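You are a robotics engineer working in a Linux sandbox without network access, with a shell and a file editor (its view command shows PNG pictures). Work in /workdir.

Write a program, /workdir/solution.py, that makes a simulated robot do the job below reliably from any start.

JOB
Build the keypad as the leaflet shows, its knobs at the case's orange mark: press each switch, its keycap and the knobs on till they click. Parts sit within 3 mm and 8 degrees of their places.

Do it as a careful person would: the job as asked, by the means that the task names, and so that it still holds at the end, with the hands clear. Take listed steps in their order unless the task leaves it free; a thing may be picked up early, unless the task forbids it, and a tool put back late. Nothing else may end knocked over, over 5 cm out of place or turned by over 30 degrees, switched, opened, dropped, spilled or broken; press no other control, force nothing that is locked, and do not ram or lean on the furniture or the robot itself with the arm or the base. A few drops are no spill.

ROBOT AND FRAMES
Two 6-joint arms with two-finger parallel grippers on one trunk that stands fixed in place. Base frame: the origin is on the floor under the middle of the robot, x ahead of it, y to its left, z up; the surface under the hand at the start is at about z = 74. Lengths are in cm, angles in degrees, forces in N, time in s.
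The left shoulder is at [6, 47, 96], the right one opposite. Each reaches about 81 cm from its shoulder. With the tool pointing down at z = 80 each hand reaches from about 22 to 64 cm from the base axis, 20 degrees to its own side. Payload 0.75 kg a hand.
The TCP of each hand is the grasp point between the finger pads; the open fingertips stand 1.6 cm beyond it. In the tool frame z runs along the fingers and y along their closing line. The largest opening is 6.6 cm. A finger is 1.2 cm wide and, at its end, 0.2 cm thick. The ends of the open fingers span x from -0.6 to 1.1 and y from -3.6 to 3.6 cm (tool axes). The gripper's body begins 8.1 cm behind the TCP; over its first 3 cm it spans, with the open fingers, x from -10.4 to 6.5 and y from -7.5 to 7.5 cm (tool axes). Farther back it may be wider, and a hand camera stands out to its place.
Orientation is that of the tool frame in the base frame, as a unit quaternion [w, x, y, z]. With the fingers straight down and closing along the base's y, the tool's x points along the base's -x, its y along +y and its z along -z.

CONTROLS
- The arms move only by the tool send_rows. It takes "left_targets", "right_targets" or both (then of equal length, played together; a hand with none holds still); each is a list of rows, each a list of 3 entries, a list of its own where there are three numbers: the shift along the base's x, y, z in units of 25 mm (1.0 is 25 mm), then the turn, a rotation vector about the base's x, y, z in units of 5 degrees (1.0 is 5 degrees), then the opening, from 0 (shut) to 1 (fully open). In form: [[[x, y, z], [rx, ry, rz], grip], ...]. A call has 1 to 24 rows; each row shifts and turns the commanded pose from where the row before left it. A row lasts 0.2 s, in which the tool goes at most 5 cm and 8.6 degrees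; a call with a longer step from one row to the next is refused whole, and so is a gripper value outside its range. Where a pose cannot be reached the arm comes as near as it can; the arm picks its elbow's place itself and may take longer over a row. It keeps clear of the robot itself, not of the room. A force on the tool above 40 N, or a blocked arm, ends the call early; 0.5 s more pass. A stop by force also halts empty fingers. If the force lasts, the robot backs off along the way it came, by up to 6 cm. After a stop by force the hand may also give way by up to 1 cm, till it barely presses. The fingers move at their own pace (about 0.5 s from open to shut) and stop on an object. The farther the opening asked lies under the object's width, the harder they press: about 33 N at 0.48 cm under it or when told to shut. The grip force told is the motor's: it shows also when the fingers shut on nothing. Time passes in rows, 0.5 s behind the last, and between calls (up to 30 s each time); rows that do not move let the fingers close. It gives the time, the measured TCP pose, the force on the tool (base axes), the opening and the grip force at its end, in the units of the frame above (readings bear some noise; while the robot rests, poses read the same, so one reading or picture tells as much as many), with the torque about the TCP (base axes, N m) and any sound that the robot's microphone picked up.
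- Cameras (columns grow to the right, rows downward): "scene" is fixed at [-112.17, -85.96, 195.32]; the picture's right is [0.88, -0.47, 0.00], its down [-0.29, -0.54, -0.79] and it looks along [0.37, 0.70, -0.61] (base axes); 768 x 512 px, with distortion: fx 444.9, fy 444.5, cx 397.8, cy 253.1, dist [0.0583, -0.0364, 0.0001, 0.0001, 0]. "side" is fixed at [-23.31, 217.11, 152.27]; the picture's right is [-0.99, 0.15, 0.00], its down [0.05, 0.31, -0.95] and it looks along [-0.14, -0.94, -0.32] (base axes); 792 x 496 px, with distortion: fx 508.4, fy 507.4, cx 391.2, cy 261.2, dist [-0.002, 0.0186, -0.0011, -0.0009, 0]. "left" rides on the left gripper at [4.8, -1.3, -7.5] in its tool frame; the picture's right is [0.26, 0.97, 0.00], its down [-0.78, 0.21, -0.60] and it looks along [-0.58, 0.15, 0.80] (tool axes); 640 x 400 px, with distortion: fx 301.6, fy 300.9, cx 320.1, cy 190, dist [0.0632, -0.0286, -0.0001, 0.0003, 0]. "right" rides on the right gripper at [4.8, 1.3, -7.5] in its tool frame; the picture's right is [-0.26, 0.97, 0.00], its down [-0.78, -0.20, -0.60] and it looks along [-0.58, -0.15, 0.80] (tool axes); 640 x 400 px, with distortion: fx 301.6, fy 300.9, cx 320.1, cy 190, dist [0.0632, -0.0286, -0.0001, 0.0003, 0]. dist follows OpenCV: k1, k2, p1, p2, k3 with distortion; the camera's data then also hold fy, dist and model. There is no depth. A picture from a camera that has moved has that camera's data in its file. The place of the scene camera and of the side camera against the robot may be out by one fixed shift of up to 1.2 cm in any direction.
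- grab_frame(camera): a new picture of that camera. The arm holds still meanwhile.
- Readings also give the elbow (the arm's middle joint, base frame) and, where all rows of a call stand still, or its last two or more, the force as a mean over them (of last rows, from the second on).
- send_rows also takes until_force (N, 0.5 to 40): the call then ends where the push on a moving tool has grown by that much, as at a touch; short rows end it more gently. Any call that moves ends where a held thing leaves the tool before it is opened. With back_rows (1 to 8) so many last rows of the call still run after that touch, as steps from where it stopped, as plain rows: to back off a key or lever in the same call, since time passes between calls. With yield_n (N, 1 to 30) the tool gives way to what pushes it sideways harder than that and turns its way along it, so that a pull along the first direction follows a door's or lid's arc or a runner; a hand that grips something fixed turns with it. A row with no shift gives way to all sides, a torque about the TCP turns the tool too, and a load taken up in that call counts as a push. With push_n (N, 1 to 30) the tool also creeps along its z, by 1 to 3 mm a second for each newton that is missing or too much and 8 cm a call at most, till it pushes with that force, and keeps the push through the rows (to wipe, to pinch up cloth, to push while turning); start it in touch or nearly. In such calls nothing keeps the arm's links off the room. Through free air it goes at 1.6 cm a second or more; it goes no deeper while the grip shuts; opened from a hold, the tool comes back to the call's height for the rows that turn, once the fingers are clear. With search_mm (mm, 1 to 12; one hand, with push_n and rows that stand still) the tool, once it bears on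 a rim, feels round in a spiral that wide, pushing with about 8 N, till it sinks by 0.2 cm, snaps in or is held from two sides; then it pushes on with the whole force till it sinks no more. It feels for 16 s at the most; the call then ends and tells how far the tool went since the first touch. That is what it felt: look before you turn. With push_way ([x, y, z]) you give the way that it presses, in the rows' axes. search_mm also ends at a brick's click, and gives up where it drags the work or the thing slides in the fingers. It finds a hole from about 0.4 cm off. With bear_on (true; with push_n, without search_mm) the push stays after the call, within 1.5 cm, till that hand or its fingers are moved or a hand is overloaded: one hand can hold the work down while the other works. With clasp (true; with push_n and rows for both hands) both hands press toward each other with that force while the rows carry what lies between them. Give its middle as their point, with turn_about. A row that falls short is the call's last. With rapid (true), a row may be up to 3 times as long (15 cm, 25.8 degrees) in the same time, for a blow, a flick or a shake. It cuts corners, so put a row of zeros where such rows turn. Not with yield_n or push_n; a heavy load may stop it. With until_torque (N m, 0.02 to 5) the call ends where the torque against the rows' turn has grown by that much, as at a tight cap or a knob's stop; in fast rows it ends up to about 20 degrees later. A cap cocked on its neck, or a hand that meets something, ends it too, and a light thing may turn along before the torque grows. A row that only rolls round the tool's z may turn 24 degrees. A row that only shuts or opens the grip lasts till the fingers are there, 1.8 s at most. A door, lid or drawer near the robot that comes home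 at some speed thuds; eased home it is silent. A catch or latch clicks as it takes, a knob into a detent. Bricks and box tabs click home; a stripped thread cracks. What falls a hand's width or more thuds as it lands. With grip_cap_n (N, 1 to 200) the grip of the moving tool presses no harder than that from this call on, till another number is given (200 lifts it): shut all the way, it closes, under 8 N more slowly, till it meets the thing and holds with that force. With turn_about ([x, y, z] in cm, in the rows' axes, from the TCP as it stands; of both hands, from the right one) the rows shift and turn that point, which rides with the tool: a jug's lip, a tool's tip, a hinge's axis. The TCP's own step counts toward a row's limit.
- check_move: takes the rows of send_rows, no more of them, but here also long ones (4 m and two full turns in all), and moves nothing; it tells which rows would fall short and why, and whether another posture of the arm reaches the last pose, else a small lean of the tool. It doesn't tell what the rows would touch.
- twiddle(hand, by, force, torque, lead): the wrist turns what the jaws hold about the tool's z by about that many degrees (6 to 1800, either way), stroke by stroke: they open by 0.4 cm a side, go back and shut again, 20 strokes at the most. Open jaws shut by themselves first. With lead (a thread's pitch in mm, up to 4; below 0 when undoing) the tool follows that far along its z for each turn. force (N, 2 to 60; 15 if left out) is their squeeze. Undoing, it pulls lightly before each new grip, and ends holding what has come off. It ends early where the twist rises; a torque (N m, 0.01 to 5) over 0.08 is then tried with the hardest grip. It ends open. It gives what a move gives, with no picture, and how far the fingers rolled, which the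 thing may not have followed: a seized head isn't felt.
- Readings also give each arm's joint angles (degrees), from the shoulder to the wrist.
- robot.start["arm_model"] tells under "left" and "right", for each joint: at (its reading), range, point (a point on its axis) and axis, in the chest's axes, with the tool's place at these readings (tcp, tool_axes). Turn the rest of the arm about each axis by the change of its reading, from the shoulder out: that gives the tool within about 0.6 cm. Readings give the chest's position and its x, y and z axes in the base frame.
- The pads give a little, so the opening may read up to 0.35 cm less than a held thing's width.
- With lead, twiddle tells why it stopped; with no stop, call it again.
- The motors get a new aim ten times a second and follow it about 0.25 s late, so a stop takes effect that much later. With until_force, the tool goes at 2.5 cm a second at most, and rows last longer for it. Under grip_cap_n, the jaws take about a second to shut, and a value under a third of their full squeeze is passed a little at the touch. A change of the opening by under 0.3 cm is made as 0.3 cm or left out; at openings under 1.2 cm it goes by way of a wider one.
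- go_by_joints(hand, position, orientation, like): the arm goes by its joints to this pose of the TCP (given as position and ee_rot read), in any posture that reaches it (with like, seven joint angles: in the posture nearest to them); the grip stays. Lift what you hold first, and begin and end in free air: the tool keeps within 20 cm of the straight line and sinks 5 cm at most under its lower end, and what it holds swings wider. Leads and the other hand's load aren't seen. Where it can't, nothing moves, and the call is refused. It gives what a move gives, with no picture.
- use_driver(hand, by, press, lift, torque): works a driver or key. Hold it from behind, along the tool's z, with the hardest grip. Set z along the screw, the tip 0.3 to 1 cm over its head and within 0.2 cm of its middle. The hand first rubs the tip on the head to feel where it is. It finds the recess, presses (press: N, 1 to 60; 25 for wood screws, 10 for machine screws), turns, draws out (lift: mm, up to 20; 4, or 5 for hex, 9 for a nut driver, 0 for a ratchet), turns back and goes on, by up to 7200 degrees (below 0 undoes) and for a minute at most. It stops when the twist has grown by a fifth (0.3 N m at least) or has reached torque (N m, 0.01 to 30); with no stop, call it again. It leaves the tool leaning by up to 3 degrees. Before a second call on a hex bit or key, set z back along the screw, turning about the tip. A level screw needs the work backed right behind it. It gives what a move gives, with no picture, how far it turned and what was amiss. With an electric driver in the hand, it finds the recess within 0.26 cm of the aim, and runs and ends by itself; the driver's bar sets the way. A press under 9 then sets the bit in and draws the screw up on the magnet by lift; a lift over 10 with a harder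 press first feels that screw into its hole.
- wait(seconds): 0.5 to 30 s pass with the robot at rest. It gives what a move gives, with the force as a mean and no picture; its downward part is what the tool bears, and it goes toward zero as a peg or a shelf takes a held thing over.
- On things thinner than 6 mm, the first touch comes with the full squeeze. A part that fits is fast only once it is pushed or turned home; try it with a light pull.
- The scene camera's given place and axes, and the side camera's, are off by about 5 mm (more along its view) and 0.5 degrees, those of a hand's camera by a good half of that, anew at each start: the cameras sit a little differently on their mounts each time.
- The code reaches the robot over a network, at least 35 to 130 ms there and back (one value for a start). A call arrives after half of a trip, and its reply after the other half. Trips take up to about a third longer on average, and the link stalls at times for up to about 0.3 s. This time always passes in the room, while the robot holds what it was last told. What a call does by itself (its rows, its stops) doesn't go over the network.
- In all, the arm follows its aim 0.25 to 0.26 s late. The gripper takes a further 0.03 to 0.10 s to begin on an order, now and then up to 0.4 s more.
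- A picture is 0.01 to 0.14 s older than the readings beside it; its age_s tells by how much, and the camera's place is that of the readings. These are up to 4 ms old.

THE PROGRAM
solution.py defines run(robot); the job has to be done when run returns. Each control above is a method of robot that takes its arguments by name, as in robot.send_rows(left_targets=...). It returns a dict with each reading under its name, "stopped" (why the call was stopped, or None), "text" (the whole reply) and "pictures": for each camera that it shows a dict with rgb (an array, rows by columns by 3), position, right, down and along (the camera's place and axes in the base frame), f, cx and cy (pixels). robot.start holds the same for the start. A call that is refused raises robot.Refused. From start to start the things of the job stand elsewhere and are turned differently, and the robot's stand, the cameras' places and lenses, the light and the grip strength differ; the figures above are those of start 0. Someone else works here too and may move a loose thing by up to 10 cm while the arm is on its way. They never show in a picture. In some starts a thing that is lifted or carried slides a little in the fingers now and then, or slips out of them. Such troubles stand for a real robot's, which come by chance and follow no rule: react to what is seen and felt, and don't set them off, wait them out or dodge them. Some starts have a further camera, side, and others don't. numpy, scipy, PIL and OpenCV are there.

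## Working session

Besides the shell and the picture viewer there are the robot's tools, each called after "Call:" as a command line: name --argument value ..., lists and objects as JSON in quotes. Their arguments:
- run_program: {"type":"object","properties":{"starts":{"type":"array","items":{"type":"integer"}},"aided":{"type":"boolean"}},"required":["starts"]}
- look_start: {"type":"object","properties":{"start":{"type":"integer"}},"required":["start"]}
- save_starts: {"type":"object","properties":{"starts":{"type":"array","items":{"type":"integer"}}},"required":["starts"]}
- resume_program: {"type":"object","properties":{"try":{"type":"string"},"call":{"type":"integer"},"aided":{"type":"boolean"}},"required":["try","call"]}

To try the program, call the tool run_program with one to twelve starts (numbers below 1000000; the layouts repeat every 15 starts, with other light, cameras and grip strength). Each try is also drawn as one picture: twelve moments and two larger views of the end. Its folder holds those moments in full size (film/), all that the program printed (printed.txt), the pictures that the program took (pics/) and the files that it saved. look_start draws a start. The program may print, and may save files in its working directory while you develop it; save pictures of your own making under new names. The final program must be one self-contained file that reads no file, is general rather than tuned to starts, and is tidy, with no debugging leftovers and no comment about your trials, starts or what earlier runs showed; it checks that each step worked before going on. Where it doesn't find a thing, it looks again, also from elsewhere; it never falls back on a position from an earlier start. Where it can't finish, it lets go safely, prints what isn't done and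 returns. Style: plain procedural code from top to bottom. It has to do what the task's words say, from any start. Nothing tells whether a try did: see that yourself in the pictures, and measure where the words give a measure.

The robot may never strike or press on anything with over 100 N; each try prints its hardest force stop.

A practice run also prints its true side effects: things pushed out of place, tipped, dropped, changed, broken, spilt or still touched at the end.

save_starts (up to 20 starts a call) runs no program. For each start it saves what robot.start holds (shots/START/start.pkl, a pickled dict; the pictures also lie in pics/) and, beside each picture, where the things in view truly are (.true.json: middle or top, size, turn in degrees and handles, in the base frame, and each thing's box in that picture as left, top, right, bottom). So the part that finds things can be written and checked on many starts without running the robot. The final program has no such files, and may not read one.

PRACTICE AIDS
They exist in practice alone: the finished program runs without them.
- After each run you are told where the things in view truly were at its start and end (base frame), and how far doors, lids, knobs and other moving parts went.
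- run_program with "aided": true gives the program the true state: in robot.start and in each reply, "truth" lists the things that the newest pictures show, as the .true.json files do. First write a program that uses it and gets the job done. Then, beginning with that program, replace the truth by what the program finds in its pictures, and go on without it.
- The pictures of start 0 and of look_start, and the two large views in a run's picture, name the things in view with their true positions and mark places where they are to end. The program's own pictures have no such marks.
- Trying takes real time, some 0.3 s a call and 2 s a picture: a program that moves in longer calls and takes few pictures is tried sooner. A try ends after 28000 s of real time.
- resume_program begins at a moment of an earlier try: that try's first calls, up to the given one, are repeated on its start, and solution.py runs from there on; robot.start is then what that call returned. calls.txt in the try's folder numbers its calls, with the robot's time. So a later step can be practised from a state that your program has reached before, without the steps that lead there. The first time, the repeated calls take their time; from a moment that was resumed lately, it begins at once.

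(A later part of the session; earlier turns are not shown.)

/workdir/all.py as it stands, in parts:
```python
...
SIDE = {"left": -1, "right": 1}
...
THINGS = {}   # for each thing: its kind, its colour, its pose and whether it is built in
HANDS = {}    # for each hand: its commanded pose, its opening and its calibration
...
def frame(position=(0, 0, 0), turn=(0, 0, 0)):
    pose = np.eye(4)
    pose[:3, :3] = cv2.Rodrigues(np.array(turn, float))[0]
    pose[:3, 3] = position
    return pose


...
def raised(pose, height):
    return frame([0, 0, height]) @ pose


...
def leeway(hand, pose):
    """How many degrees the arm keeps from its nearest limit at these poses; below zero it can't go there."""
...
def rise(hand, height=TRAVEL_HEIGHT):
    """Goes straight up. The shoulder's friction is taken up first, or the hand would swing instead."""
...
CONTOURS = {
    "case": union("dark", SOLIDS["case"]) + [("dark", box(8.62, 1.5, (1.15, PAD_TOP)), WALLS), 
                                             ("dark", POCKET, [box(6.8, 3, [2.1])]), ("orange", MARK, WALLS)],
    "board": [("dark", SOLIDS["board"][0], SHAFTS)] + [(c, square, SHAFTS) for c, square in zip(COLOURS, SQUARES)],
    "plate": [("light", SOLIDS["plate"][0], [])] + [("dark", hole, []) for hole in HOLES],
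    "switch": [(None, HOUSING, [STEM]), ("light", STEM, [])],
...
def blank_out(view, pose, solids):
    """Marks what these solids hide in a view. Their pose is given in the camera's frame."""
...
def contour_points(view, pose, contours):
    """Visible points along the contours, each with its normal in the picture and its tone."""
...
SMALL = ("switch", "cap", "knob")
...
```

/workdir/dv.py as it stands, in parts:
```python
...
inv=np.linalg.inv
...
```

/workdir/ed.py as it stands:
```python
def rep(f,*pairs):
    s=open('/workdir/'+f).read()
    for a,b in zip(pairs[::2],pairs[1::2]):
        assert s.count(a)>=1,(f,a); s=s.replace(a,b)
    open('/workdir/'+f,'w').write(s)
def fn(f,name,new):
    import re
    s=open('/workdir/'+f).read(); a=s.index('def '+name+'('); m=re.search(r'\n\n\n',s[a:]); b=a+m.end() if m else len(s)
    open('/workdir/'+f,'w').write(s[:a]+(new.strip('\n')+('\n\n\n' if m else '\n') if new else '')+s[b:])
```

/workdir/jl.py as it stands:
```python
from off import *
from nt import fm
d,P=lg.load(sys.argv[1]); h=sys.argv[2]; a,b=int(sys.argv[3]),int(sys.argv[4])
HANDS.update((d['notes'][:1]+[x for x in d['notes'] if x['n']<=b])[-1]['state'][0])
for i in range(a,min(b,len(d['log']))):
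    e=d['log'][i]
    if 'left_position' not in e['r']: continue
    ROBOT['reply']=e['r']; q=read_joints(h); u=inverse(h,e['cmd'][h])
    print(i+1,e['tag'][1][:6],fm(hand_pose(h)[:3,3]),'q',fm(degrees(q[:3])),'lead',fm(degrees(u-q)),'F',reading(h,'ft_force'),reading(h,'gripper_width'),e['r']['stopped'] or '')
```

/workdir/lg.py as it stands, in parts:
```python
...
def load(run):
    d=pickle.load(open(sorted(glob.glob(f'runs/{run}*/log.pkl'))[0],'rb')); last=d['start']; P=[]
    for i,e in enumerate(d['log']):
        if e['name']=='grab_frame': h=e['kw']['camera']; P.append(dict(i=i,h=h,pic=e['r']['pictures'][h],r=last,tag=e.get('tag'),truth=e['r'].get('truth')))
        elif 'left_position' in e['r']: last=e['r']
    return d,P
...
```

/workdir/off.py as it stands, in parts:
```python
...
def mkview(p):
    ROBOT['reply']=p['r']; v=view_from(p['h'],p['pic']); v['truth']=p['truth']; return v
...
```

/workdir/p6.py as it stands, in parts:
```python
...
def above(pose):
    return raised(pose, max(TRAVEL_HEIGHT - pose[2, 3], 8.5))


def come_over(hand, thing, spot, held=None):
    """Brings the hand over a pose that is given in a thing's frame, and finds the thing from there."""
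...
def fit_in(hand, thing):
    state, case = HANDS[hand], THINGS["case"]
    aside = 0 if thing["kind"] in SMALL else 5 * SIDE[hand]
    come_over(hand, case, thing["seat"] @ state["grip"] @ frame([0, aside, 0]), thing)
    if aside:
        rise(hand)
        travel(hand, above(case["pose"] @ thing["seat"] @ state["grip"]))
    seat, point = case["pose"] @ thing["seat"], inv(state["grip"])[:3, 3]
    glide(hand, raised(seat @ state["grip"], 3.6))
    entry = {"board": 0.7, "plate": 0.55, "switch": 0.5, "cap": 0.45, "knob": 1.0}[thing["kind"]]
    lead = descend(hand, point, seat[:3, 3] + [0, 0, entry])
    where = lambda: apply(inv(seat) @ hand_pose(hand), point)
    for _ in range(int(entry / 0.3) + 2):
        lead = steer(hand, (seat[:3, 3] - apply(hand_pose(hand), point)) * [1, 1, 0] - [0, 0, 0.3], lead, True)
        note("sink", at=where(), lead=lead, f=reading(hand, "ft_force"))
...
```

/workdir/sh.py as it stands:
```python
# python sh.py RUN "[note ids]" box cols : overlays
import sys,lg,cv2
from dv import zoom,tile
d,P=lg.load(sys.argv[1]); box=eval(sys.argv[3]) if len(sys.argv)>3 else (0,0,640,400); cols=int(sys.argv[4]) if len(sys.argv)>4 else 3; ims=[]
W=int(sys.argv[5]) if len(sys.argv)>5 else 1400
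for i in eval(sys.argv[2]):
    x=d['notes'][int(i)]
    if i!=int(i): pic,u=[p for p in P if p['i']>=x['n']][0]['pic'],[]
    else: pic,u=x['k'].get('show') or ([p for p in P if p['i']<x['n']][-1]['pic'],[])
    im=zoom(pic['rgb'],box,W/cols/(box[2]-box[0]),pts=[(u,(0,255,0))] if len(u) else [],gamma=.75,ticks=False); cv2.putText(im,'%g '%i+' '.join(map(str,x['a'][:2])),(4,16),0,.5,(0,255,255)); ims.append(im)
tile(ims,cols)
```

Call:
run_program --starts '[0,2,4]' --aided true

```text
start 0: the program crashed; ended at 215 s after 131 calls; force stops 0; side effects: pad board is still touched; pad board does not stay where it was left; picture: runs/021_start0/film.png
truly, at the start (base frame, cm): keypad case middle [50.3, 6.7, 75.1], turned -123.0 degrees; keypad board middle [42.5, 31.4, 76.7], turned -112.0 degrees; switch plate middle [50.0, 28.4, 76.0], turned -112.0 degrees; red key switch middle [60.4, -20.0, 75.6], turned -95.0 degrees; yellow key switch middle [61.3, -9.3, 75.6], turned -95.0 degrees; green key switch middle [60.1, -23.6, 75.6], turned -95.0 degrees; blue key switch middle [61.0, -12.8, 75.6], turned -95.0 degrees; purple key switch middle [60.7, -16.4, 75.6], turned -95.0 degrees; red keycap middle [47.4, -10.3, 74.5], turned 129.0 degrees; yellow keycap middle [51.5, -11.9, 74.5], turned 167.0 degrees; green keycap middle [53.9, -6.8, 74.5], turned -24.0 degrees; blue keycap middle [54.4, -22.9, 74.5], turned 54.0 degrees; purple keycap middle [45.8, -17.0, 74.5], turned -3.0 degrees; brass knob middle [34.7, -15.3, 74.8], turned -86.0 degrees; brass knob middle [36.2, -21.8, 74.8], turned -85.0 degrees; switch holder middle [60.7, -16.4, 74.4], turned -95.0 degrees
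truly, at the end (base frame, cm): keypad case middle [33.2, -2.3, 75.1], turned -41.0 degrees; keypad board middle [36.7, 1.2, 81.6], turned -40.0 degrees; switch plate middle [50.0, 28.4, 76.0], turned -112.0 degrees; blue key switch middle [61.0, -12.8, 75.6], turned -95.0 degrees; purple key switch middle [60.7, -16.4, 75.6], turned -95.0 degrees; red keycap middle [47.4, -10.3, 74.5], turned 129.0 degrees; yellow keycap middle [51.5, -11.9, 74.5], turned 167.0 degrees; green keycap middle [53.9, -6.8, 74.5], turned -24.0 degrees; blue keycap middle [54.4, -22.9, 74.5], turned 54.0 degrees; purple keycap middle [45.8, -17.0, 74.5], turned -3.0 degrees; brass knob middle [34.7, -15.3, 74.8], turned -86.0 degrees; brass knob middle [36.2, -21.8, 74.8], turned -85.0 degrees; plate rest middle [46.2, 29.9, 74.9], turned -112.0 degrees; switch holder middle [60.7, -16.4, 74.4], turned -95.0 degrees; leaflet middle [78.5, 6.0, 87.3], turned -92.0 degrees
Traceback (most recent call last):
  File "solution.py", line 1061, in run
    try: _run(Spy(robot))
         ~~~~^^^^^^^^^^^^
  File "solution.py", line 1040, in run
    fit_in(hand, thing)
    ~~~~~~^^^^^^^^^^^^^
  File "solution.py", line 993, in fit_in
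    come_over(hand, case, thing["seat"] @ state["grip"] @ frame([0, aside, 0]), thing)
    ~~~~~~~~~^^^^^^^^^^^^^^^^^^^^^^^^^^^^^^^^^^^^^^^^^^^^^^^^^^^^^^^^^^^^^^^^^^^^^^^^^
  File "solution.py", line 921, in come_over
    raise Trouble(f"the {thing['name']} isn't where it was")
<run_path>.Trouble: the case isn't where it was

start 2: the program crashed; ended at 203 s after 130 calls; force stops 0; side effects: pad board is still touched; pad board does not stay where it was left; picture: runs/021_start2/film.png
truly, at the start (base frame, cm): keypad case middle [45.5, 9.4, 75.1], turned 164.0 degrees; keypad board middle [39.2, 29.9, 76.7], turned -117.0 degrees; switch plate middle [46.3, 26.3, 76.0], turned -117.0 degrees; red key switch middle [62.4, -20.8, 75.6], turned -83.0 degrees; yellow key switch middle [61.2, -10.1, 75.6], turned -83.0 degrees; green key switch middle [62.8, -24.4, 75.6], turned -83.0 degrees; blue key switch middle [61.6, -13.7, 75.6], turned -83.0 degrees; purple key switch middle [62.0, -17.3, 75.6], turned -83.0 degrees; red keycap middle [46.4, -10.8, 74.5], turned 117.0 degrees; yellow keycap middle [40.6, -14.3, 74.5], turned 93.0 degrees; green keycap middle [55.0, -1.7, 74.5], turned 137.0 degrees; blue keycap middle [53.4, -34.9, 74.5], turned 6.0 degrees; purple keycap middle [52.7, -18.2, 74.5], turned -65.0 degrees; brass knob middle [47.4, -5.9, 74.8], turned -122.0 degrees; brass knob middle [29.5, -14.1, 74.8], turned 138.0 degrees; plate rest middle [42.8, 28.1, 74.9], turned -117.0 degrees
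truly, at the end (base frame, cm): keypad case middle [32.5, 0.0, 75.1], turned 129.0 degrees; keypad board middle [28.5, -3.0, 81.6], turned 129.0 degrees; switch plate middle [46.3, 26.3, 76.0], turned -117.0 degrees; red key switch middle [62.4, -20.8, 75.6], turned -83.0 degrees; yellow key switch middle [61.2, -10.1, 75.6], turned -83.0 degrees; green key switch middle [62.8, -24.4, 75.6], turned -83.0 degrees; blue key switch middle [61.6, -13.7, 75.6], turned -83.0 degrees; purple key switch middle [62.0, -17.3, 75.6], turned -83.0 degrees; red keycap middle [46.4, -10.8, 74.5], turned 117.0 degrees; yellow keycap middle [40.6, -14.3, 74.5], turned 93.0 degrees; green keycap middle [55.0, -1.7, 74.5], turned 137.0 degrees; blue keycap middle [53.4, -34.9, 74.5], turned 6.0 degrees; purple keycap middle [52.7, -18.2, 74.5], turned -65.0 degrees; brass knob middle [47.4, -5.9, 74.8], turned -122.0 degrees; brass knob middle [29.5, -14.1, 74.8], turned 138.0 degrees; plate rest middle [42.8, 28.1, 74.9], turned -117.0 degrees
Traceback (most recent call last):
  File "solution.py", line 1061, in run
    try: _run(Spy(robot))
         ~~~~^^^^^^^^^^^^
  File "solution.py", line 1040, in run
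    fit_in(hand, thing)
    ~~~~~~^^^^^^^^^^^^^
  File "solution.py", line 993, in fit_in
    come_over(hand, case, thing["seat"] @ state["grip"] @ frame([0, aside, 0]), thing)
    ~~~~~~~~~^^^^^^^^^^^^^^^^^^^^^^^^^^^^^^^^^^^^^^^^^^^^^^^^^^^^^^^^^^^^^^^^^^^^^^^^^
  File "solution.py", line 921, in come_over
    raise Trouble(f"the {thing['name']} isn't where it was")
<run_path>.Trouble: the case isn't where it was

start 4: the program crashed; ended at 207 s after 131 calls; force stops 0; side effects: pad board is still touched; pad board does not stay where it was left; picture: runs/021_start4/film.png
truly, at the start (base frame, cm): keypad case middle [53.2, 1.1, 75.1], turned -19.0 degrees; keypad board middle [48.3, 23.0, 76.7], turned -123.0 degrees; switch plate middle [55.0, 18.7, 76.0], turned -123.0 degrees; red key switch middle [59.7, -30.2, 75.6], turned -117.0 degrees; yellow key switch middle [64.5, -20.5, 75.6], turned -117.0 degrees; green key switch middle [58.1, -33.4, 75.6], turned -117.0 degrees; blue key switch middle [62.9, -23.8, 75.6], turned -117.0 degrees; purple key switch middle [61.3, -27.0, 75.6], turned -117.0 degrees; red keycap middle [48.5, -16.0, 74.5], turned -86.0 degrees; yellow keycap middle [35.3, -28.2, 74.5], turned 108.0 degrees; green keycap middle [48.0, -9.1, 74.5], turned 176.0 degrees; blue keycap middle [41.8, -38.0, 74.5], turned -159.0 degrees; purple keycap middle [43.2, -31.1, 74.5], turned -116.0 degrees; brass knob middle [48.4, -22.3, 74.8], turned -107.0 degrees; brass knob middle [41.7, -26.6, 74.8], turned -143.0 degrees; switch holder middle [61.3, -27.0, 74.4], turned -117.0 degrees
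truly, at the end (base frame, cm): keypad case middle [33.5, 0.8, 75.1], turned -29.0 degrees; keypad board middle [31.2, -3.6, 81.4], turned -29.0 degrees; switch plate middle [55.0, 18.7, 76.0], turned -123.0 degrees; red key switch middle [59.7, -30.2, 75.6], turned -117.0 degrees; yellow key switch middle [64.5, -20.5, 75.6], turned -117.0 degrees; green key switch middle [58.1, -33.4, 75.6], turned -117.0 degrees; blue key switch middle [62.9, -23.8, 75.6], turned -117.0 degrees; purple key switch middle [61.3, -27.0, 75.6], turned -117.0 degrees; red keycap middle [48.5, -16.0, 74.5], turned -86.0 degrees; yellow keycap middle [35.3, -28.2, 74.5], turned 108.0 degrees; green keycap middle [48.0, -9.1, 74.5], turned 176.0 degrees; blue keycap middle [41.8, -38.0, 74.5], turned -159.0 degrees; purple keycap middle [43.2, -31.1, 74.5], turned -116.0 degrees; brass knob middle [48.4, -22.3, 74.8], turned -107.0 degrees; brass knob middle [41.7, -26.6, 74.8], turned -143.0 degrees; plate rest middle [51.6, 20.8, 74.9], turned -123.0 degrees
Traceback (most recent call last):
  File "solution.py", line 1061, in run
    try: _run(Spy(robot))
         ~~~~^^^^^^^^^^^^
  File "solution.py", line 1040, in run
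    fit_in(hand, thing)
    ~~~~~~^^^^^^^^^^^^^
  File "solution.py", line 993, in fit_in
    come_over(hand, case, thing["seat"] @ state["grip"] @ frame([0, aside, 0]), thing)
    ~~~~~~~~~^^^^^^^^^^^^^^^^^^^^^^^^^^^^^^^^^^^^^^^^^^^^^^^^^^^^^^^^^^^^^^^^^^^^^^^^^
  File "solution.py", line 921, in come_over
    raise Trouble(f"the {thing['name']} isn't where it was")
<run_path>.Trouble: the case isn't where it was
```

```bash
cd /workdir; for s in 0 2 4; do python nt.py 021_start$s '' -7; python sh.py 021_start$s "[-2,-1]" "(0,0,640,400)" 2 1200; cp v/a.png v/a$s.png; done; python -c "
import cv2,numpy as np
cv2.imwrite('v/a.png',np.vstack([cv2.imread(f'v/a{s}.png') for s in (0,2,4)]))"
```

```text
#24 c109 begin board 
#25 c115 fit board True n=342 sup=1.00 moved=[-0.00 0.03 0.06] yaw=0.30
#26 c122 descend left miss=[0.04 0.03 0.06] lead=-0.11
#27 c123 grip board width=3.92 lean=-3.00
#28 c125 held board n=333 sup=1.00 d=[0.02 -0.01 -0.01 -0.45 -0.12 0.11]
#29 c131 held board n=333 sup=0.95 d=[-0.00 -0.00 0.00 -0.52 0.00 -0.02]
#30 c131 fit case False n=69 sup=1.00 moved=[0.03 0.03 -0.08] yaw=-0.03
#24 c110 begin board 
#25 c115 fit board True n=339 sup=1.00 moved=[-0.02 0.02 -0.03] yaw=0.92
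#26 c122 descend left miss=[-0.01 0.01 0.03] lead=-0.04
#27 c123 grip board width=3.92 lean=0.00
#28 c125 held board n=332 sup=1.00 d=[-0.00 -0.01 0.02 -0.39 0.01 0.52]
#29 c130 held board n=333 sup=0.97 d=[0.01 -0.00 0.00 -0.21 -0.02 -0.02]
#30 c130 fit case False n=59 sup=1.00 moved=[-0.03 -0.07 -0.04] yaw=-0.13
#24 c111 begin board 
#25 c116 fit board True n=209 sup=0.98 moved=[-0.05 0.04 0.01] yaw=-0.57
#26 c123 descend left miss=[0.02 0.06 -0.03] lead=-0.48
#27 c124 grip board width=3.92 lean=0.00
#28 c126 held board n=220 sup=1.00 d=[-0.03 0.00 0.04 0.52 -0.14 -0.17]
#29 c131 held board n=217 sup=0.95 d=[-0.01 -0.01 0.00 0.20 0.06 -0.08]
#30 c131 fit case False n=61 sup=1.00 moved=[0.00 -0.05 0.01] yaw=-0.19
```

View /workdir/v/a.png

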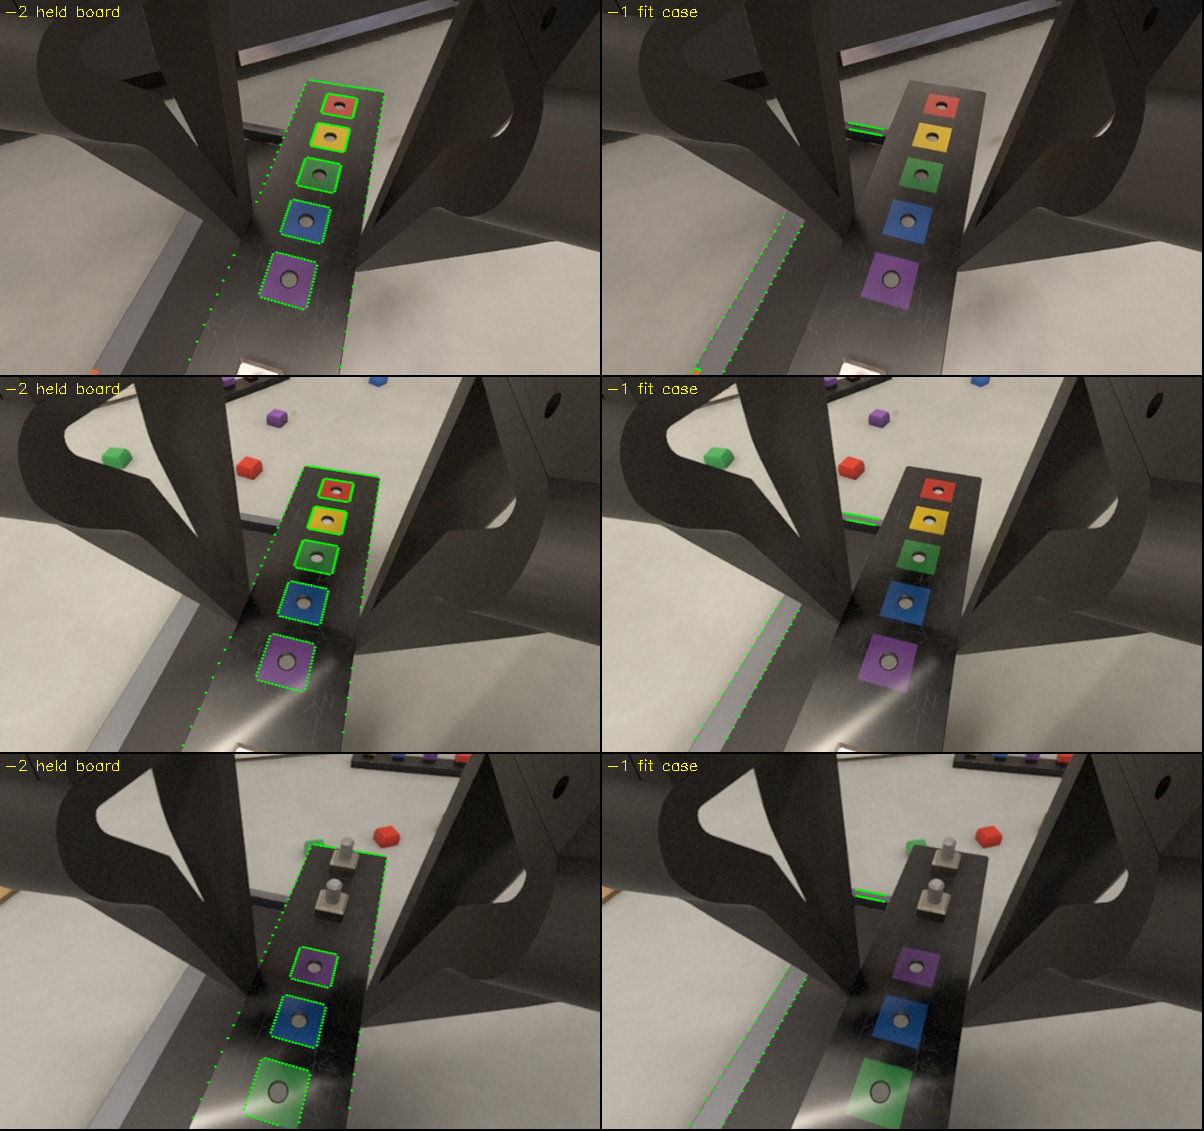

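```bash
cd /workdir; cat > t15.py <<'E'
from off import *
d,P=lg.load('021_start2'); H,T=d['notes'][-1]['state']; HANDS.update(H); THINGS.update(T)
v=mkview(P[-1]); h=v['hand']; st=HANDS[h]; blank_out(v,inv(st['camera']),st['load'])
for up in (4,6,9):
  for f in (0,-3,-5,-7,-9):
    o=[]
    for a in (-10,-8,-6,-4,0,4,6,8,10):
        hand=raised(THINGS['board']['seat']@st['grip']@frame([f,a,0]),up); S=inv(hand@st['camera'])
        p,n,t=contour_points(v,S,CONTOURS['case']); o.append('%3d/%2d'%(len(p),((abs(p[:,0])>8.5)&(abs(p[:,1])<1.9)).sum()))
    print(up,f,o)
E
python t15.py
```

```text
4 0 [' 67/ 0', ' 90/ 3', ' 84/26', ' 60/28', ' 15/ 0', ' 31/12', ' 55/ 0', ' 40/ 0', ' 36/ 0']
4 -3 [' 69/ 0', ' 79/ 0', ' 63/12', ' 45/15', ' 10/ 0', ' 23/ 5', ' 48/ 0', ' 45/ 0', ' 45/ 0']
4 -5 [' 80/ 0', ' 77/ 0', ' 54/ 0', ' 34/ 4', '  8/ 0', ' 18/ 1', ' 47/ 0', ' 59/ 2', ' 56/23']
4 -7 ['131/53', '110/31', ' 73/10', ' 44/ 0', '  8/ 0', ' 24/ 9', ' 91/41', '111/63', ' 93/65']
4 -9 ['118/44', '121/44', ' 98/48', ' 66/29', '  8/ 0', ' 48/41', ' 86/48', ' 76/48', ' 58/39']
6 0 [' 82/ 0', ' 86/ 4', ' 68/26', ' 55/19', ' 15/ 0', ' 31/10', ' 45/ 0', ' 45/ 0', ' 48/ 0']
6 -3 [' 83/ 0', ' 84/ 0', ' 57/10', ' 41/ 9', '  9/ 0', ' 22/ 1', ' 37/ 0', ' 51/ 0', ' 62/ 0']
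6 -5 [' 99/ 3', ' 85/ 0', ' 56/ 0', ' 30/ 0', '  9/ 0', ' 24/ 0', ' 33/ 0', ' 80/20', '104/49']
6 -7 ['129/44', '126/45', ' 98/37', ' 38/10', '  9/ 0', ' 49/30', ' 77/48', ' 99/48', ' 92/47']
6 -9 ['124/44', '121/45', ' 96/48', ' 42/19', '  7/ 0', ' 47/37', ' 62/48', ' 73/48', ' 58/39']
9 0 ['103/ 0', ' 71/ 6', ' 53/14', ' 38/ 7', '  0/ 0', ' 27/ 3', ' 39/ 0', ' 52/ 0', ' 53/ 0']
9 -3 [' 96/ 0', ' 66/ 0', ' 39/ 0', ' 34/ 0', '  0/ 0', ' 25/ 0', ' 37/ 0', ' 55/ 0', ' 83/17']
9 -5 ['131/33', ' 90/15', ' 38/ 0', ' 32/ 0', '  0/ 0', ' 32/ 4', ' 66/33', '112/59', '126/68']
9 -7 ['140/44', '110/47', ' 61/31', ' 32/ 4', '  0/ 0', ' 52/33', ' 70/48', ' 98/48', ' 93/48']
9 -9 ['123/44', ' 96/47', ' 56/31', ' 23/ 5', '  0/ 0', ' 60/46', ' 85/67', ' 94/66', ' 69/46']
```

```bash
cd /workdir; python - <<'E'
from ed import *
rep('p6.py','''    aside = 0 if thing["kind"] in SMALL else 5 * SIDE[hand]
    come_over(hand, case, thing["seat"] @ state["grip"] @ frame([0, aside, 0]), thing)
    if aside:
        rise(hand)
''','''    spot = thing["seat"] @ state["grip"]
    if thing["kind"] in SMALL:
        come_over(hand, case, spot, thing)
    else:
        asides = [frame([-8 * np.sign(spot[0, 0]), y, 0]) @ spot for y in (-9, 9)]
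        come_over(hand, case, max(asides, key=lambda aside: leeway(hand, above(case["pose"] @ aside))), thing)
        rise(hand)
''')
E
sh mk
```

```text
(no output)
```

Call:
run_program --starts '[2,4]' --aided true

```text
start 2: the program crashed; ended at 196 s after 126 calls; force stops 0; side effects: pad board is still touched; picture: runs/022_start2/film.png
truly, at the start (base frame, cm): keypad case middle [45.5, 9.4, 75.1], turned 164.0 degrees; keypad board middle [39.2, 29.9, 76.7], turned -117.0 degrees; switch plate middle [46.3, 26.3, 76.0], turned -117.0 degrees; red key switch middle [62.4, -20.8, 75.6], turned -83.0 degrees; yellow key switch middle [61.2, -10.1, 75.6], turned -83.0 degrees; green key switch middle [62.8, -24.4, 75.6], turned -83.0 degrees; blue key switch middle [61.6, -13.7, 75.6], turned -83.0 degrees; purple key switch middle [62.0, -17.3, 75.6], turned -83.0 degrees; red keycap middle [46.4, -10.8, 74.5], turned 117.0 degrees; yellow keycap middle [40.6, -14.3, 74.5], turned 93.0 degrees; green keycap middle [55.0, -1.7, 74.5], turned 137.0 degrees; blue keycap middle [53.4, -34.9, 74.5], turned 6.0 degrees; purple keycap middle [52.7, -18.2, 74.5], turned -65.0 degrees; brass knob middle [47.4, -5.9, 74.8], turned -122.0 degrees; brass knob middle [29.5, -14.1, 74.8], turned 138.0 degrees; plate rest middle [42.8, 28.1, 74.9], turned -117.0 degrees
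truly, at the end (base frame, cm): keypad case middle [32.6, 0.1, 75.1], turned 128.0 degrees; keypad board middle [39.6, 29.9, 84.8], turned -117.0 degrees; switch plate middle [46.3, 26.3, 76.0], turned -117.0 degrees; red key switch middle [62.4, -20.8, 75.6], turned -83.0 degrees; yellow key switch middle [61.2, -10.1, 75.6], turned -83.0 degrees; green key switch middle [62.8, -24.4, 75.6], turned -83.0 degrees; blue key switch middle [61.6, -13.7, 75.6], turned -83.0 degrees; purple key switch middle [62.0, -17.3, 75.6], turned -83.0 degrees; red keycap middle [46.4, -10.8, 74.5], turned 117.0 degrees; yellow keycap middle [40.6, -14.3, 74.5], turned 93.0 degrees; green keycap middle [55.0, -1.7, 74.5], turned 137.0 degrees; blue keycap middle [53.4, -34.9, 74.5], turned 6.0 degrees; purple keycap middle [52.7, -18.2, 74.5], turned -65.0 degrees; brass knob middle [47.4, -5.9, 74.8], turned -122.0 degrees; brass knob middle [29.5, -14.1, 74.8], turned 138.0 degrees; plate rest middle [42.8, 28.1, 74.9], turned -117.0 degrees
Traceback (most recent call last):
  File "solution.py", line 1064, in run
    try: _run(Spy(robot))
         ~~~~^^^^^^^^^^^^
  File "solution.py", line 1043, in run
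    fit_in(hand, thing)
    ~~~~~~^^^^^^^^^^^^^
  File "solution.py", line 997, in fit_in
    come_over(hand, case, max(asides, key=lambda aside: leeway(hand, above(case["pose"] @ aside))), thing)
    ~~~~~~~~~^^^^^^^^^^^^^^^^^^^^^^^^^^^^^^^^^^^^^^^^^^^^^^^^^^^^^^^^^^^^^^^^^^^^^^^^^^^^^^^^^^^^^^^^^^^^^
  File "solution.py", line 914, in come_over
    travel(hand, above(thing["pose"] @ spot))
    ~~~~~~^^^^^^^^^^^^^^^^^^^^^^^^^^^^^^^^^^^
  File "solution.py", line 229, in travel
    state, end = HANDS[hand], inverse(hand, aim_for(hand, pose))
                                            ~~~~~~~^^^^^^^^^^^^
  File "solution.py", line 202, in aim_for
    raise Trouble(f"the {hand} hand can't reach that far")
<run_path>.Trouble: the left hand can't reach that far

start 4: the program crashed; ended at 388 s after 230 calls; force stops 1, the hardest at 43 N; side effects: pad switch red is still touched; picture: runs/022_start4/film.png
truly, at the start (base frame, cm): keypad case middle [53.2, 1.1, 75.1], turned -19.0 degrees; keypad board middle [48.3, 23.0, 76.7], turned -123.0 degrees; switch plate middle [55.0, 18.7, 76.0], turned -123.0 degrees; red key switch middle [59.7, -30.2, 75.6], turned -117.0 degrees; yellow key switch middle [64.5, -20.5, 75.6], turned -117.0 degrees; green key switch middle [58.1, -33.4, 75.6], turned -117.0 degrees; blue key switch middle [62.9, -23.8, 75.6], turned -117.0 degrees; purple key switch middle [61.3, -27.0, 75.6], turned -117.0 degrees; red keycap middle [48.5, -16.0, 74.5], turned -86.0 degrees; yellow keycap middle [35.3, -28.2, 74.5], turned 108.0 degrees; green keycap middle [48.0, -9.1, 74.5], turned 176.0 degrees; blue keycap middle [41.8, -38.0, 74.5], turned -159.0 degrees; purple keycap middle [43.2, -31.1, 74.5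], turned -116.0 degrees; brass knob middle [48.4, -22.3, 74.8], turned -107.0 degrees; brass knob middle [41.7, -26.6, 74.8], turned -143.0 degrees; switch holder middle [61.3, -27.0, 74.4], turned -117.0 degrees
truly, at the end (base frame, cm): keypad case middle [33.8, 0.9, 75.1], turned -30.0 degrees; keypad board middle [33.8, 0.9, 76.4], turned -30.0 degrees; switch plate middle [33.8, 0.9, 75.9], turned -30.0 degrees; red key switch middle [27.4, 4.6, 76.4], turned -30.0 degrees; yellow key switch middle [64.5, -20.6, 75.6], turned -117.0 degrees; green key switch middle [58.0, -33.4, 75.6], turned -117.0 degrees; blue key switch middle [62.9, -23.8, 75.6], turned -117.0 degrees; purple key switch middle [61.2, -27.0, 75.6], turned -117.0 degrees; red keycap middle [48.5, -16.0, 74.5], turned -86.0 degrees; yellow keycap middle [35.3, -28.2, 74.5], turned 108.0 degrees; green keycap middle [48.0, -9.1, 74.5], turned 176.0 degrees; blue keycap middle [41.8, -38.0, 74.5], turned -159.0 degrees; purple keycap middle [43.2, -31.1, 74.5], turned -116.0 degrees; brass knob middle [48.4, -22.3, 74.8], turned -107.0 degrees; brass knob middle [41.7, -26.6, 74.8], turned -143.0 degrees; gold thumb nut middle [46.0, 60.0, 74.6], turned -90.0 degrees
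Traceback (most recent call last):
  File "solution.py", line 1064, in run
    try: _run(Spy(robot))
         ~~~~^^^^^^^^^^^^
  File "solution.py", line 1043, in run
    fit_in(hand, thing)
    ~~~~~~^^^^^^^^^^^^^
  File "solution.py", line 1011, in fit_in
    push(hand, read_joints(hand), force)
    ~~~~^^^^^^^^^^^^^^^^^^^^^^^^^^^^^^^^
  File "solution.py", line 280, in push
    play(hand, joint_path(hand, joints + radians(SINKING_LEAD) + torques / STIFFNESS, count))
    ~~~~^^^^^^^^^^^^^^^^^^^^^^^^^^^^^^^^^^^^^^^^^^^^^^^^^^^^^^^^^^^^^^^^^^^^^^^^^^^^^^^^^^^^^
  File "solution.py", line 196, in play
    raise Trouble(f"the {hand} hand was stopped")
<run_path>.Trouble: the right hand was stopped
```

```bash
cd /workdir; python nt.py 022_start4 '' 28; python jl.py 022_start4 right 216 231; python - <<'E'
import lg
d,P=lg.load('022_start4'); print(d['log'][-1]['r']['text'].split('chest axes')[1])
E
python lg.py 022_start4 "range(-12,0)" "(120,0,520,300)" 4
```

```text
#28 c125 held board n=334 sup=0.99 d=[-0.05 -0.01 0.02 1.10 0.14 0.12]
#29 c131 held board n=334 sup=0.91 d=[0.00 -0.00 -0.01 -0.07 0.16 -0.04]
#30 c131 fit case True n=134 sup=0.96 moved=[0.07 -0.06 -0.07] yaw=-0.22
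#31 c140 descend left miss=[-0.08 0.14 -0.30] lead=-0.81
#32 c141 sink at=[0.14 -0.10 0.98] lead=-0.81 f=[-6.10 9.00 2.70]
#33 c142 sink at=[0.14 -0.11 0.98] lead=-0.81 f=[-4.90 8.00 1.40]
#34 c143 sink at=[0.13 -0.13 0.96] lead=-0.81 f=[-4.30 7.50 3.00]
#35 c144 sink at=[0.11 -0.09 0.78] lead=-0.91 f=[-9.80 15.90 2.90]
#36 c151 fit case True n=380 sup=0.99 moved=[-0.04 0.03 0.01] yaw=0.05
#37 c151 truth board case [33.80 0.80] -30 [-0.05 0.09 75.50 77.20] yaw 0 tilt 0 
#38 c151 begin plate 
#39 c157 fit plate True n=345 sup=1.00 moved=[-0.01 0.03 0.00] yaw=0.05
#40 c164 descend left miss=[-0.26 0.23 -0.33] lead=-1.02
#41 c165 grip plate width=3.95 lean=3.00
#42 c167 held plate n=350 sup=0.90 d=[0.05 -0.03 0.08 1.66 -0.27 0.19]
#43 c173 held plate n=350 sup=0.86 d=[0.01 -0.01 0.05 -1.13 0.26 -0.12]
#44 c173 fit case True n=246 sup=0.97 moved=[-0.02 -0.01 -0.01] yaw=0.10
#45 c182 descend left miss=[0.02 -0.01 0.02] lead=-0.85
#46 c183 sink at=[0.09 -0.02 0.45] lead=-0.85 f=[-5.90 9.40 5.50]
#47 c184 sink at=[0.11 -0.01 0.44] lead=-0.85 f=[-6.10 11.20 4.30]
#48 c185 sink at=[0.12 -0.01 0.42] lead=-0.85 f=[-4.40 10.70 3.20]
#49 c192 fit case True n=406 sup=1.00 moved=[0.03 -0.01 -0.02] yaw=-0.20
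#50 c192 truth plate case [33.80 0.80] -30 [-0.05 0.09 75.70 76.20] yaw 0 tilt 0 
#51 c192 begin red switch 
#52 c199 fit red switch True n=89 sup=1.00 moved=[0.08 -0.05 0.00] yaw=0.08
#53 c206 descend right miss=[-0.07 0.02 -0.02] lead=-0.62
#54 c207 grip red switch width=1.35 lean=-3.00
#55 c209 held red switch n=53 sup=0.96 d=[-0.02 0.00 0.01 -0.02 0.04 0.14]
#56 c214 held red switch n=52 sup=0.96 d=[-0.00 -0.01 -0.00 0.20 0.16 0.09]
#57 c214 fit case True n=369 sup=0.96 moved=[0.09 -0.08 0.12] yaw=-0.05
#58 c221 descend right miss=[-0.00 0.04 0.07] lead=-0.08
#59 c222 sink at=[0.02 0.02 0.21] lead=-0.08 f=[1.70 4.30 8.10]
#60 c223 sink at=[0.01 0.03 0.21] lead=-0.08 f=[-2.40 -6.50 7.00]
#61 c224 sink at=[0.01 0.04 0.21] lead=-0.08 f=[-5.20 -11.00 7.40]
#62 c227 push 5 at=[0.01 0.03 0.10] f=[-8.20 -17.80 11.60]
#63 c228 push 10 at=[0.01 0.04 0.09] f=[-1.10 0.60 23.60]
#64 c229 push 15 at=[0.00 0.05 0.06] f=[5.80 13.00 33.30]
217 steer [27.98 4.07 78.30] q [65.20 62.52 47.60] lead [0.24 -0.03 -0.61 -0.14 0.19 0.17] F [3.0, 7.0, 5.2] 1.35 
218 steer [27.88 3.92 77.39] q [65.23 63.17 48.18] lead [0.21 -0.20 -0.76 -0.11 0.21 0.17] F [-3.1, -8.0, 2.7] 1.35 
219 steer [27.86 3.87 77.10] q [65.24 63.53 48.05] lead [0.21 -0.03 -1.10 -0.09 0.15 0.19] F [-5.6, -12.5, 3.5] 1.35 
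220 steer [27.90 4.08 76.94] q [65.29 64.03 47.39] lead [0.16 -0.05 -0.83 -0.08 0.04 0.18] F [-4.2, -8.2, 5.0] 1.35 
221 steer [27.89 4.10 76.93] q [65.30 64.07 47.33] lead [0.12 -0.17 -0.63 -0.08 -0.03 0.14] F [-4.0, -7.6, 5.1] 1.35 
222 steer [27.92 4.14 76.71] q [65.29 64.16 47.60] lead [0.09 0.14 -0.83 -0.09 0.13 0.22] F [1.7, 4.3, 8.1] 1.35 
223 steer [27.91 4.16 76.71] q [65.31 64.17 47.58] lead [0.09 0.22 -0.89 -0.10 0.13 0.23] F [-2.4, -6.5, 7.0] 1.35 
224 steer [27.92 4.17 76.70] q [65.30 64.20 47.55] lead [0.04 0.21 -0.97 -0.10 0.24 0.19] F [-5.2, -11.0, 7.4] 1.35 
225 fit_in [27.92 4.18 76.70] q [65.31 64.20 47.54] lead [0.04 0.20 -0.96 -0.10 0.25 0.18] F [-5.3, -9.9, 8.0] 1.35 
227 push [27.91 4.15 76.60] q [65.28 64.24 47.68] lead [0.02 0.80 -0.23 -0.18 -0.13 0.02] F [-8.2, -17.8, 11.6] 1.35 
228 push [27.92 4.16 76.58] q [65.20 64.28 47.64] lead [0.09 1.99 0.18 -0.45 -0.30 0.29] F [-1.1, 0.6, 23.6] 1.35 
229 push [27.92 4.18 76.55] q [65.20 64.28 47.71] lead [-0.01 3.21 0.30 -0.35 -0.15 0.00] F [5.8, 13.0, 33.3] 1.35 
230 push [27.93 4.16 76.58] q [65.16 64.21 47.80] lead [0.04 4.48 0.49 -0.55 -0.22 0.12] F [4.6, 8.5, 4.4] 1.35 stopped in row 5 (right hand): the force on the tool passed its limit at 43 N (the readings are from after the stop); the commanded pose is now the measured one
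: [[1.0, 0.0, 0.0001], [0.0, 1.0, 0.0001], [-0.0001, -0.0001, 1.0]]
stops so far: 1, the hardest at 43 N
stopped in row 5 (right hand): the force on the tool passed its limit at 43 N (the readings are from after the stop); the commanded pose is now the measured one
```

View /workdir/v/a.png

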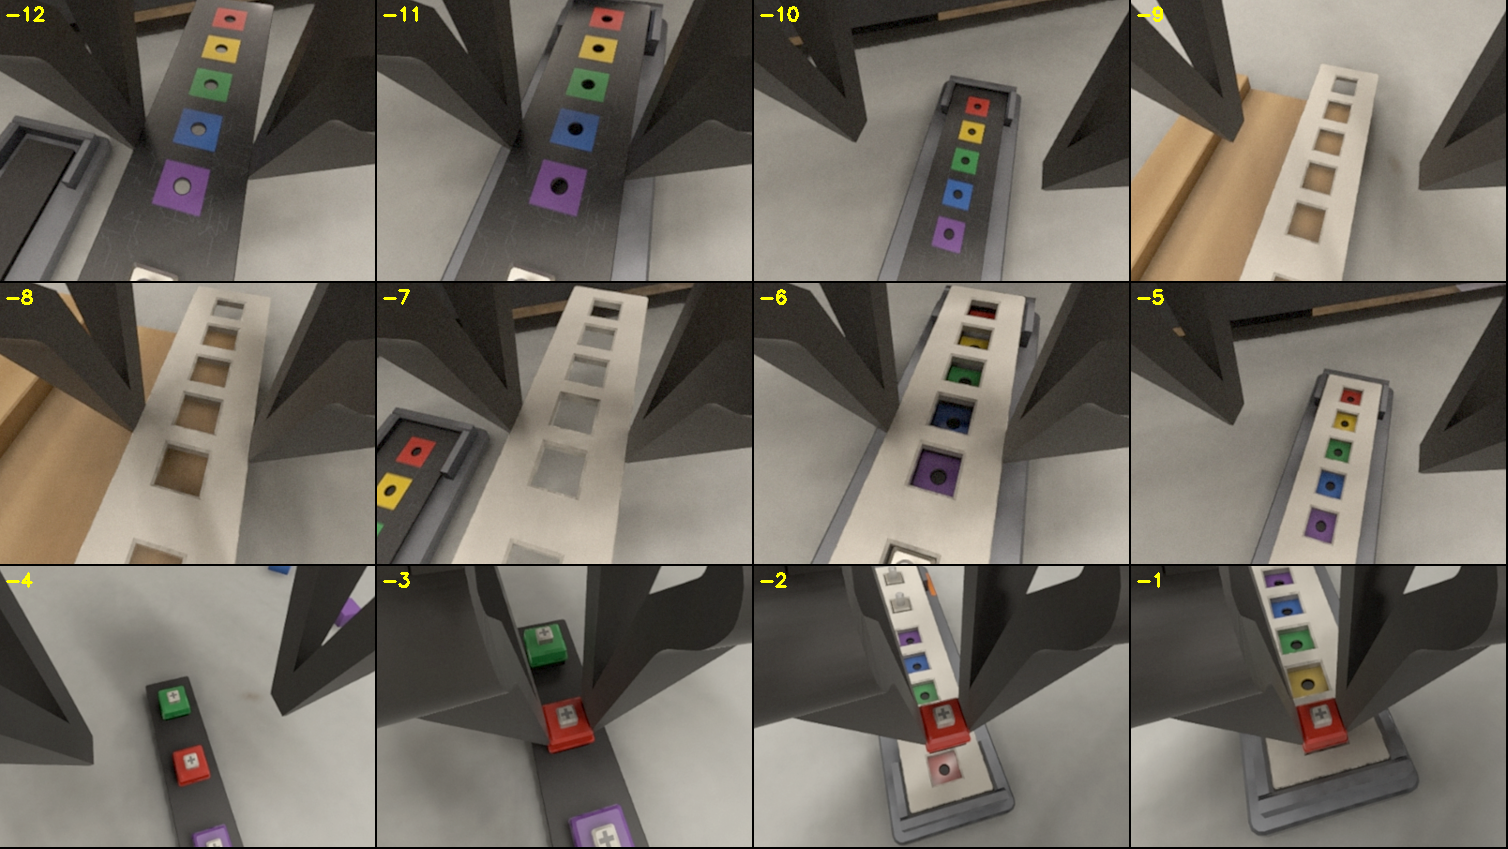

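```bash
cd /workdir; python - <<'E'
import lg
d,P=lg.load('022_start4')
for i,e in enumerate(d['log']):
    t=e['r']['text']
    if 'chest axes' in t:
        x=t.split('chest axes')[1].split('\n')[1:]
        if x: print(i+1,x)
print(d['log'][-2]['r'].keys())
print(set(k for e in d['log'] for k in e['r'])-set(d['log'][-2]['r']))
E
python jl.py 022_start4 left 132 145;python jl.py 022_start4 left 157 165
```

```text
227 ['heard: snap']
230 ['stops so far: 1, the hardest at 43 N', 'stopped in row 5 (right hand): the force on the tool passed its limit at 43 N (the readings are from after the stop); the commanded pose is now the measured one']
dict_keys(['stopped', 'text', 'time_s', 'left_position', 'left_ee_rot', 'left_ft_force', 'left_torque', 'left_gripper_width', 'left_gripper_force', 'left_joint angles', 'left_elbow', 'right_position', 'right_ee_rot', 'right_ft_force', 'right_torque', 'right_gripper_width', 'right_gripper_force', 'right_joint angles', 'right_elbow', "right joints allow a turn about the tool's z of", 'chest position', 'chest axes', 'truth', 'pictures'])
{'heard', "left joints allow a turn about the tool's z of", 'stopped in row 5 (right hand)', 'right_mean force', 'taken', 'left_mean force', 'stops so far'}
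133 travel [34.39 0.27 85.80] q [-58.51 54.23 48.59] lead [-0.10 -0.84 0.21 0.06 -0.33 -0.46] F [-11.5, 19.4, -1.3] 3.92 
134 glide [34.55 -0.02 79.34] q [-58.56 59.10 52.29] lead [-0.05 -0.74 1.06 -0.04 -0.77 -0.12] F [3.2, -4.1, 4.8] 3.92 
135 steer [34.33 0.20 78.32] q [-58.63 59.35 53.89] lead [-0.12 -0.60 0.60 -0.01 -0.46 -0.19] F [3.2, -3.5, 4.0] 3.92 
136 steer [34.32 0.20 77.60] q [-58.63 60.10 53.91] lead [0.07 -0.72 0.75 0.04 -0.62 -0.02] F [1.7, -2.7, 3.9] 3.92 
137 steer [34.35 0.18 77.25] q [-58.62 60.45 53.97] lead [0.10 -0.57 0.62 0.02 -0.58 0.02] F [0.2, -1.0, 3.4] 3.92 
138 steer [34.35 0.19 76.85] q [-58.61 60.82 54.07] lead [0.02 -0.69 0.66 0.02 -0.50 -0.06] F [0.8, -3.2, 4.2] 3.92 
139 steer [34.32 0.25 76.45] q [-58.61 61.26 54.04] lead [-0.01 -0.98 0.73 0.03 -0.53 -0.09] F [-5.4, 8.5, 2.1] 3.92 
140 steer [34.32 0.24 76.44] q [-58.62 61.31 53.96] lead [0.01 -0.86 0.45 0.03 -0.38 -0.08] F [-5.5, 8.8, 2.4] 3.92 
141 steer [34.31 0.23 76.42] q [-58.64 61.33 53.96] lead [0.04 -0.83 0.43 0.02 -0.39 -0.09] F [-6.1, 9.0, 2.7] 3.92 
142 steer [34.30 0.22 76.41] q [-58.65 61.35 53.94] lead [0.11 -0.82 0.44 0.00 -0.41 -0.04] F [-4.9, 8.0, 1.4] 3.92 
143 steer [34.28 0.20 76.40] q [-58.68 61.39 53.89] lead [0.15 -0.85 0.52 0.01 -0.49 -0.01] F [-4.3, 7.5, 3.0] 3.92 
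144 steer [34.28 0.24 76.22] q [-58.66 61.61 53.84] lead [0.18 -1.02 0.51 -0.01 -0.45 0.02] F [-9.8, 15.9, 2.9] 3.92 
145 fit_in [34.29 0.22 76.23] q [-58.66 61.63 53.77] lead [0.17 -1.04 0.57 0.00 -0.46 0.02] F [-9.2, 14.0, 2.3] 3.92 
158 glide [55.75 17.66 79.18] q [-31.13 68.06 35.09] lead [0.13 -0.78 0.88 0.40 -0.80 -0.32] F [5.6, -3.8, 4.8] 5.0 
159 steer [55.63 17.91 77.83] q [-30.98 68.80 36.29] lead [0.25 -0.90 0.83 0.43 -0.99 -0.21] F [-11.7, 5.8, 3.4] 5.0 
160 steer [55.62 17.90 77.20] q [-30.99 69.42 36.28] lead [0.26 -0.74 0.30 0.43 -0.74 -0.22] F [-9.9, 4.8, 3.5] 5.0 
161 steer [55.62 17.96 76.64] q [-30.94 70.09 36.06] lead [0.22 -0.86 0.43 0.42 -0.96 -0.26] F [-17.1, 9.5, 2.8] 5.0 
162 steer [55.70 17.90 76.36] q [-30.95 70.61 35.59] lead [0.21 -0.94 0.43 0.43 -0.86 -0.27] F [-16.6, 9.1, 4.1] 5.0 
163 steer [55.81 17.85 76.25] q [-30.95 70.93 35.16] lead [0.22 -1.18 0.95 0.39 -1.00 -0.27] F [-11.3, 5.3, 2.6] 5.0 
164 steer [55.90 17.81 76.15] q [-30.93 70.94 35.35] lead [0.19 -1.02 1.09 0.39 -0.97 -0.33] F [6.6, -4.7, 3.2] 5.0 
165 set_fi [55.92 17.81 76.12] q [-30.93 71.01 35.26] lead [0.19 -1.09 1.18 0.39 -1.00 -0.33] F [-5.1, 2.7, 4.4] 3.95 
```

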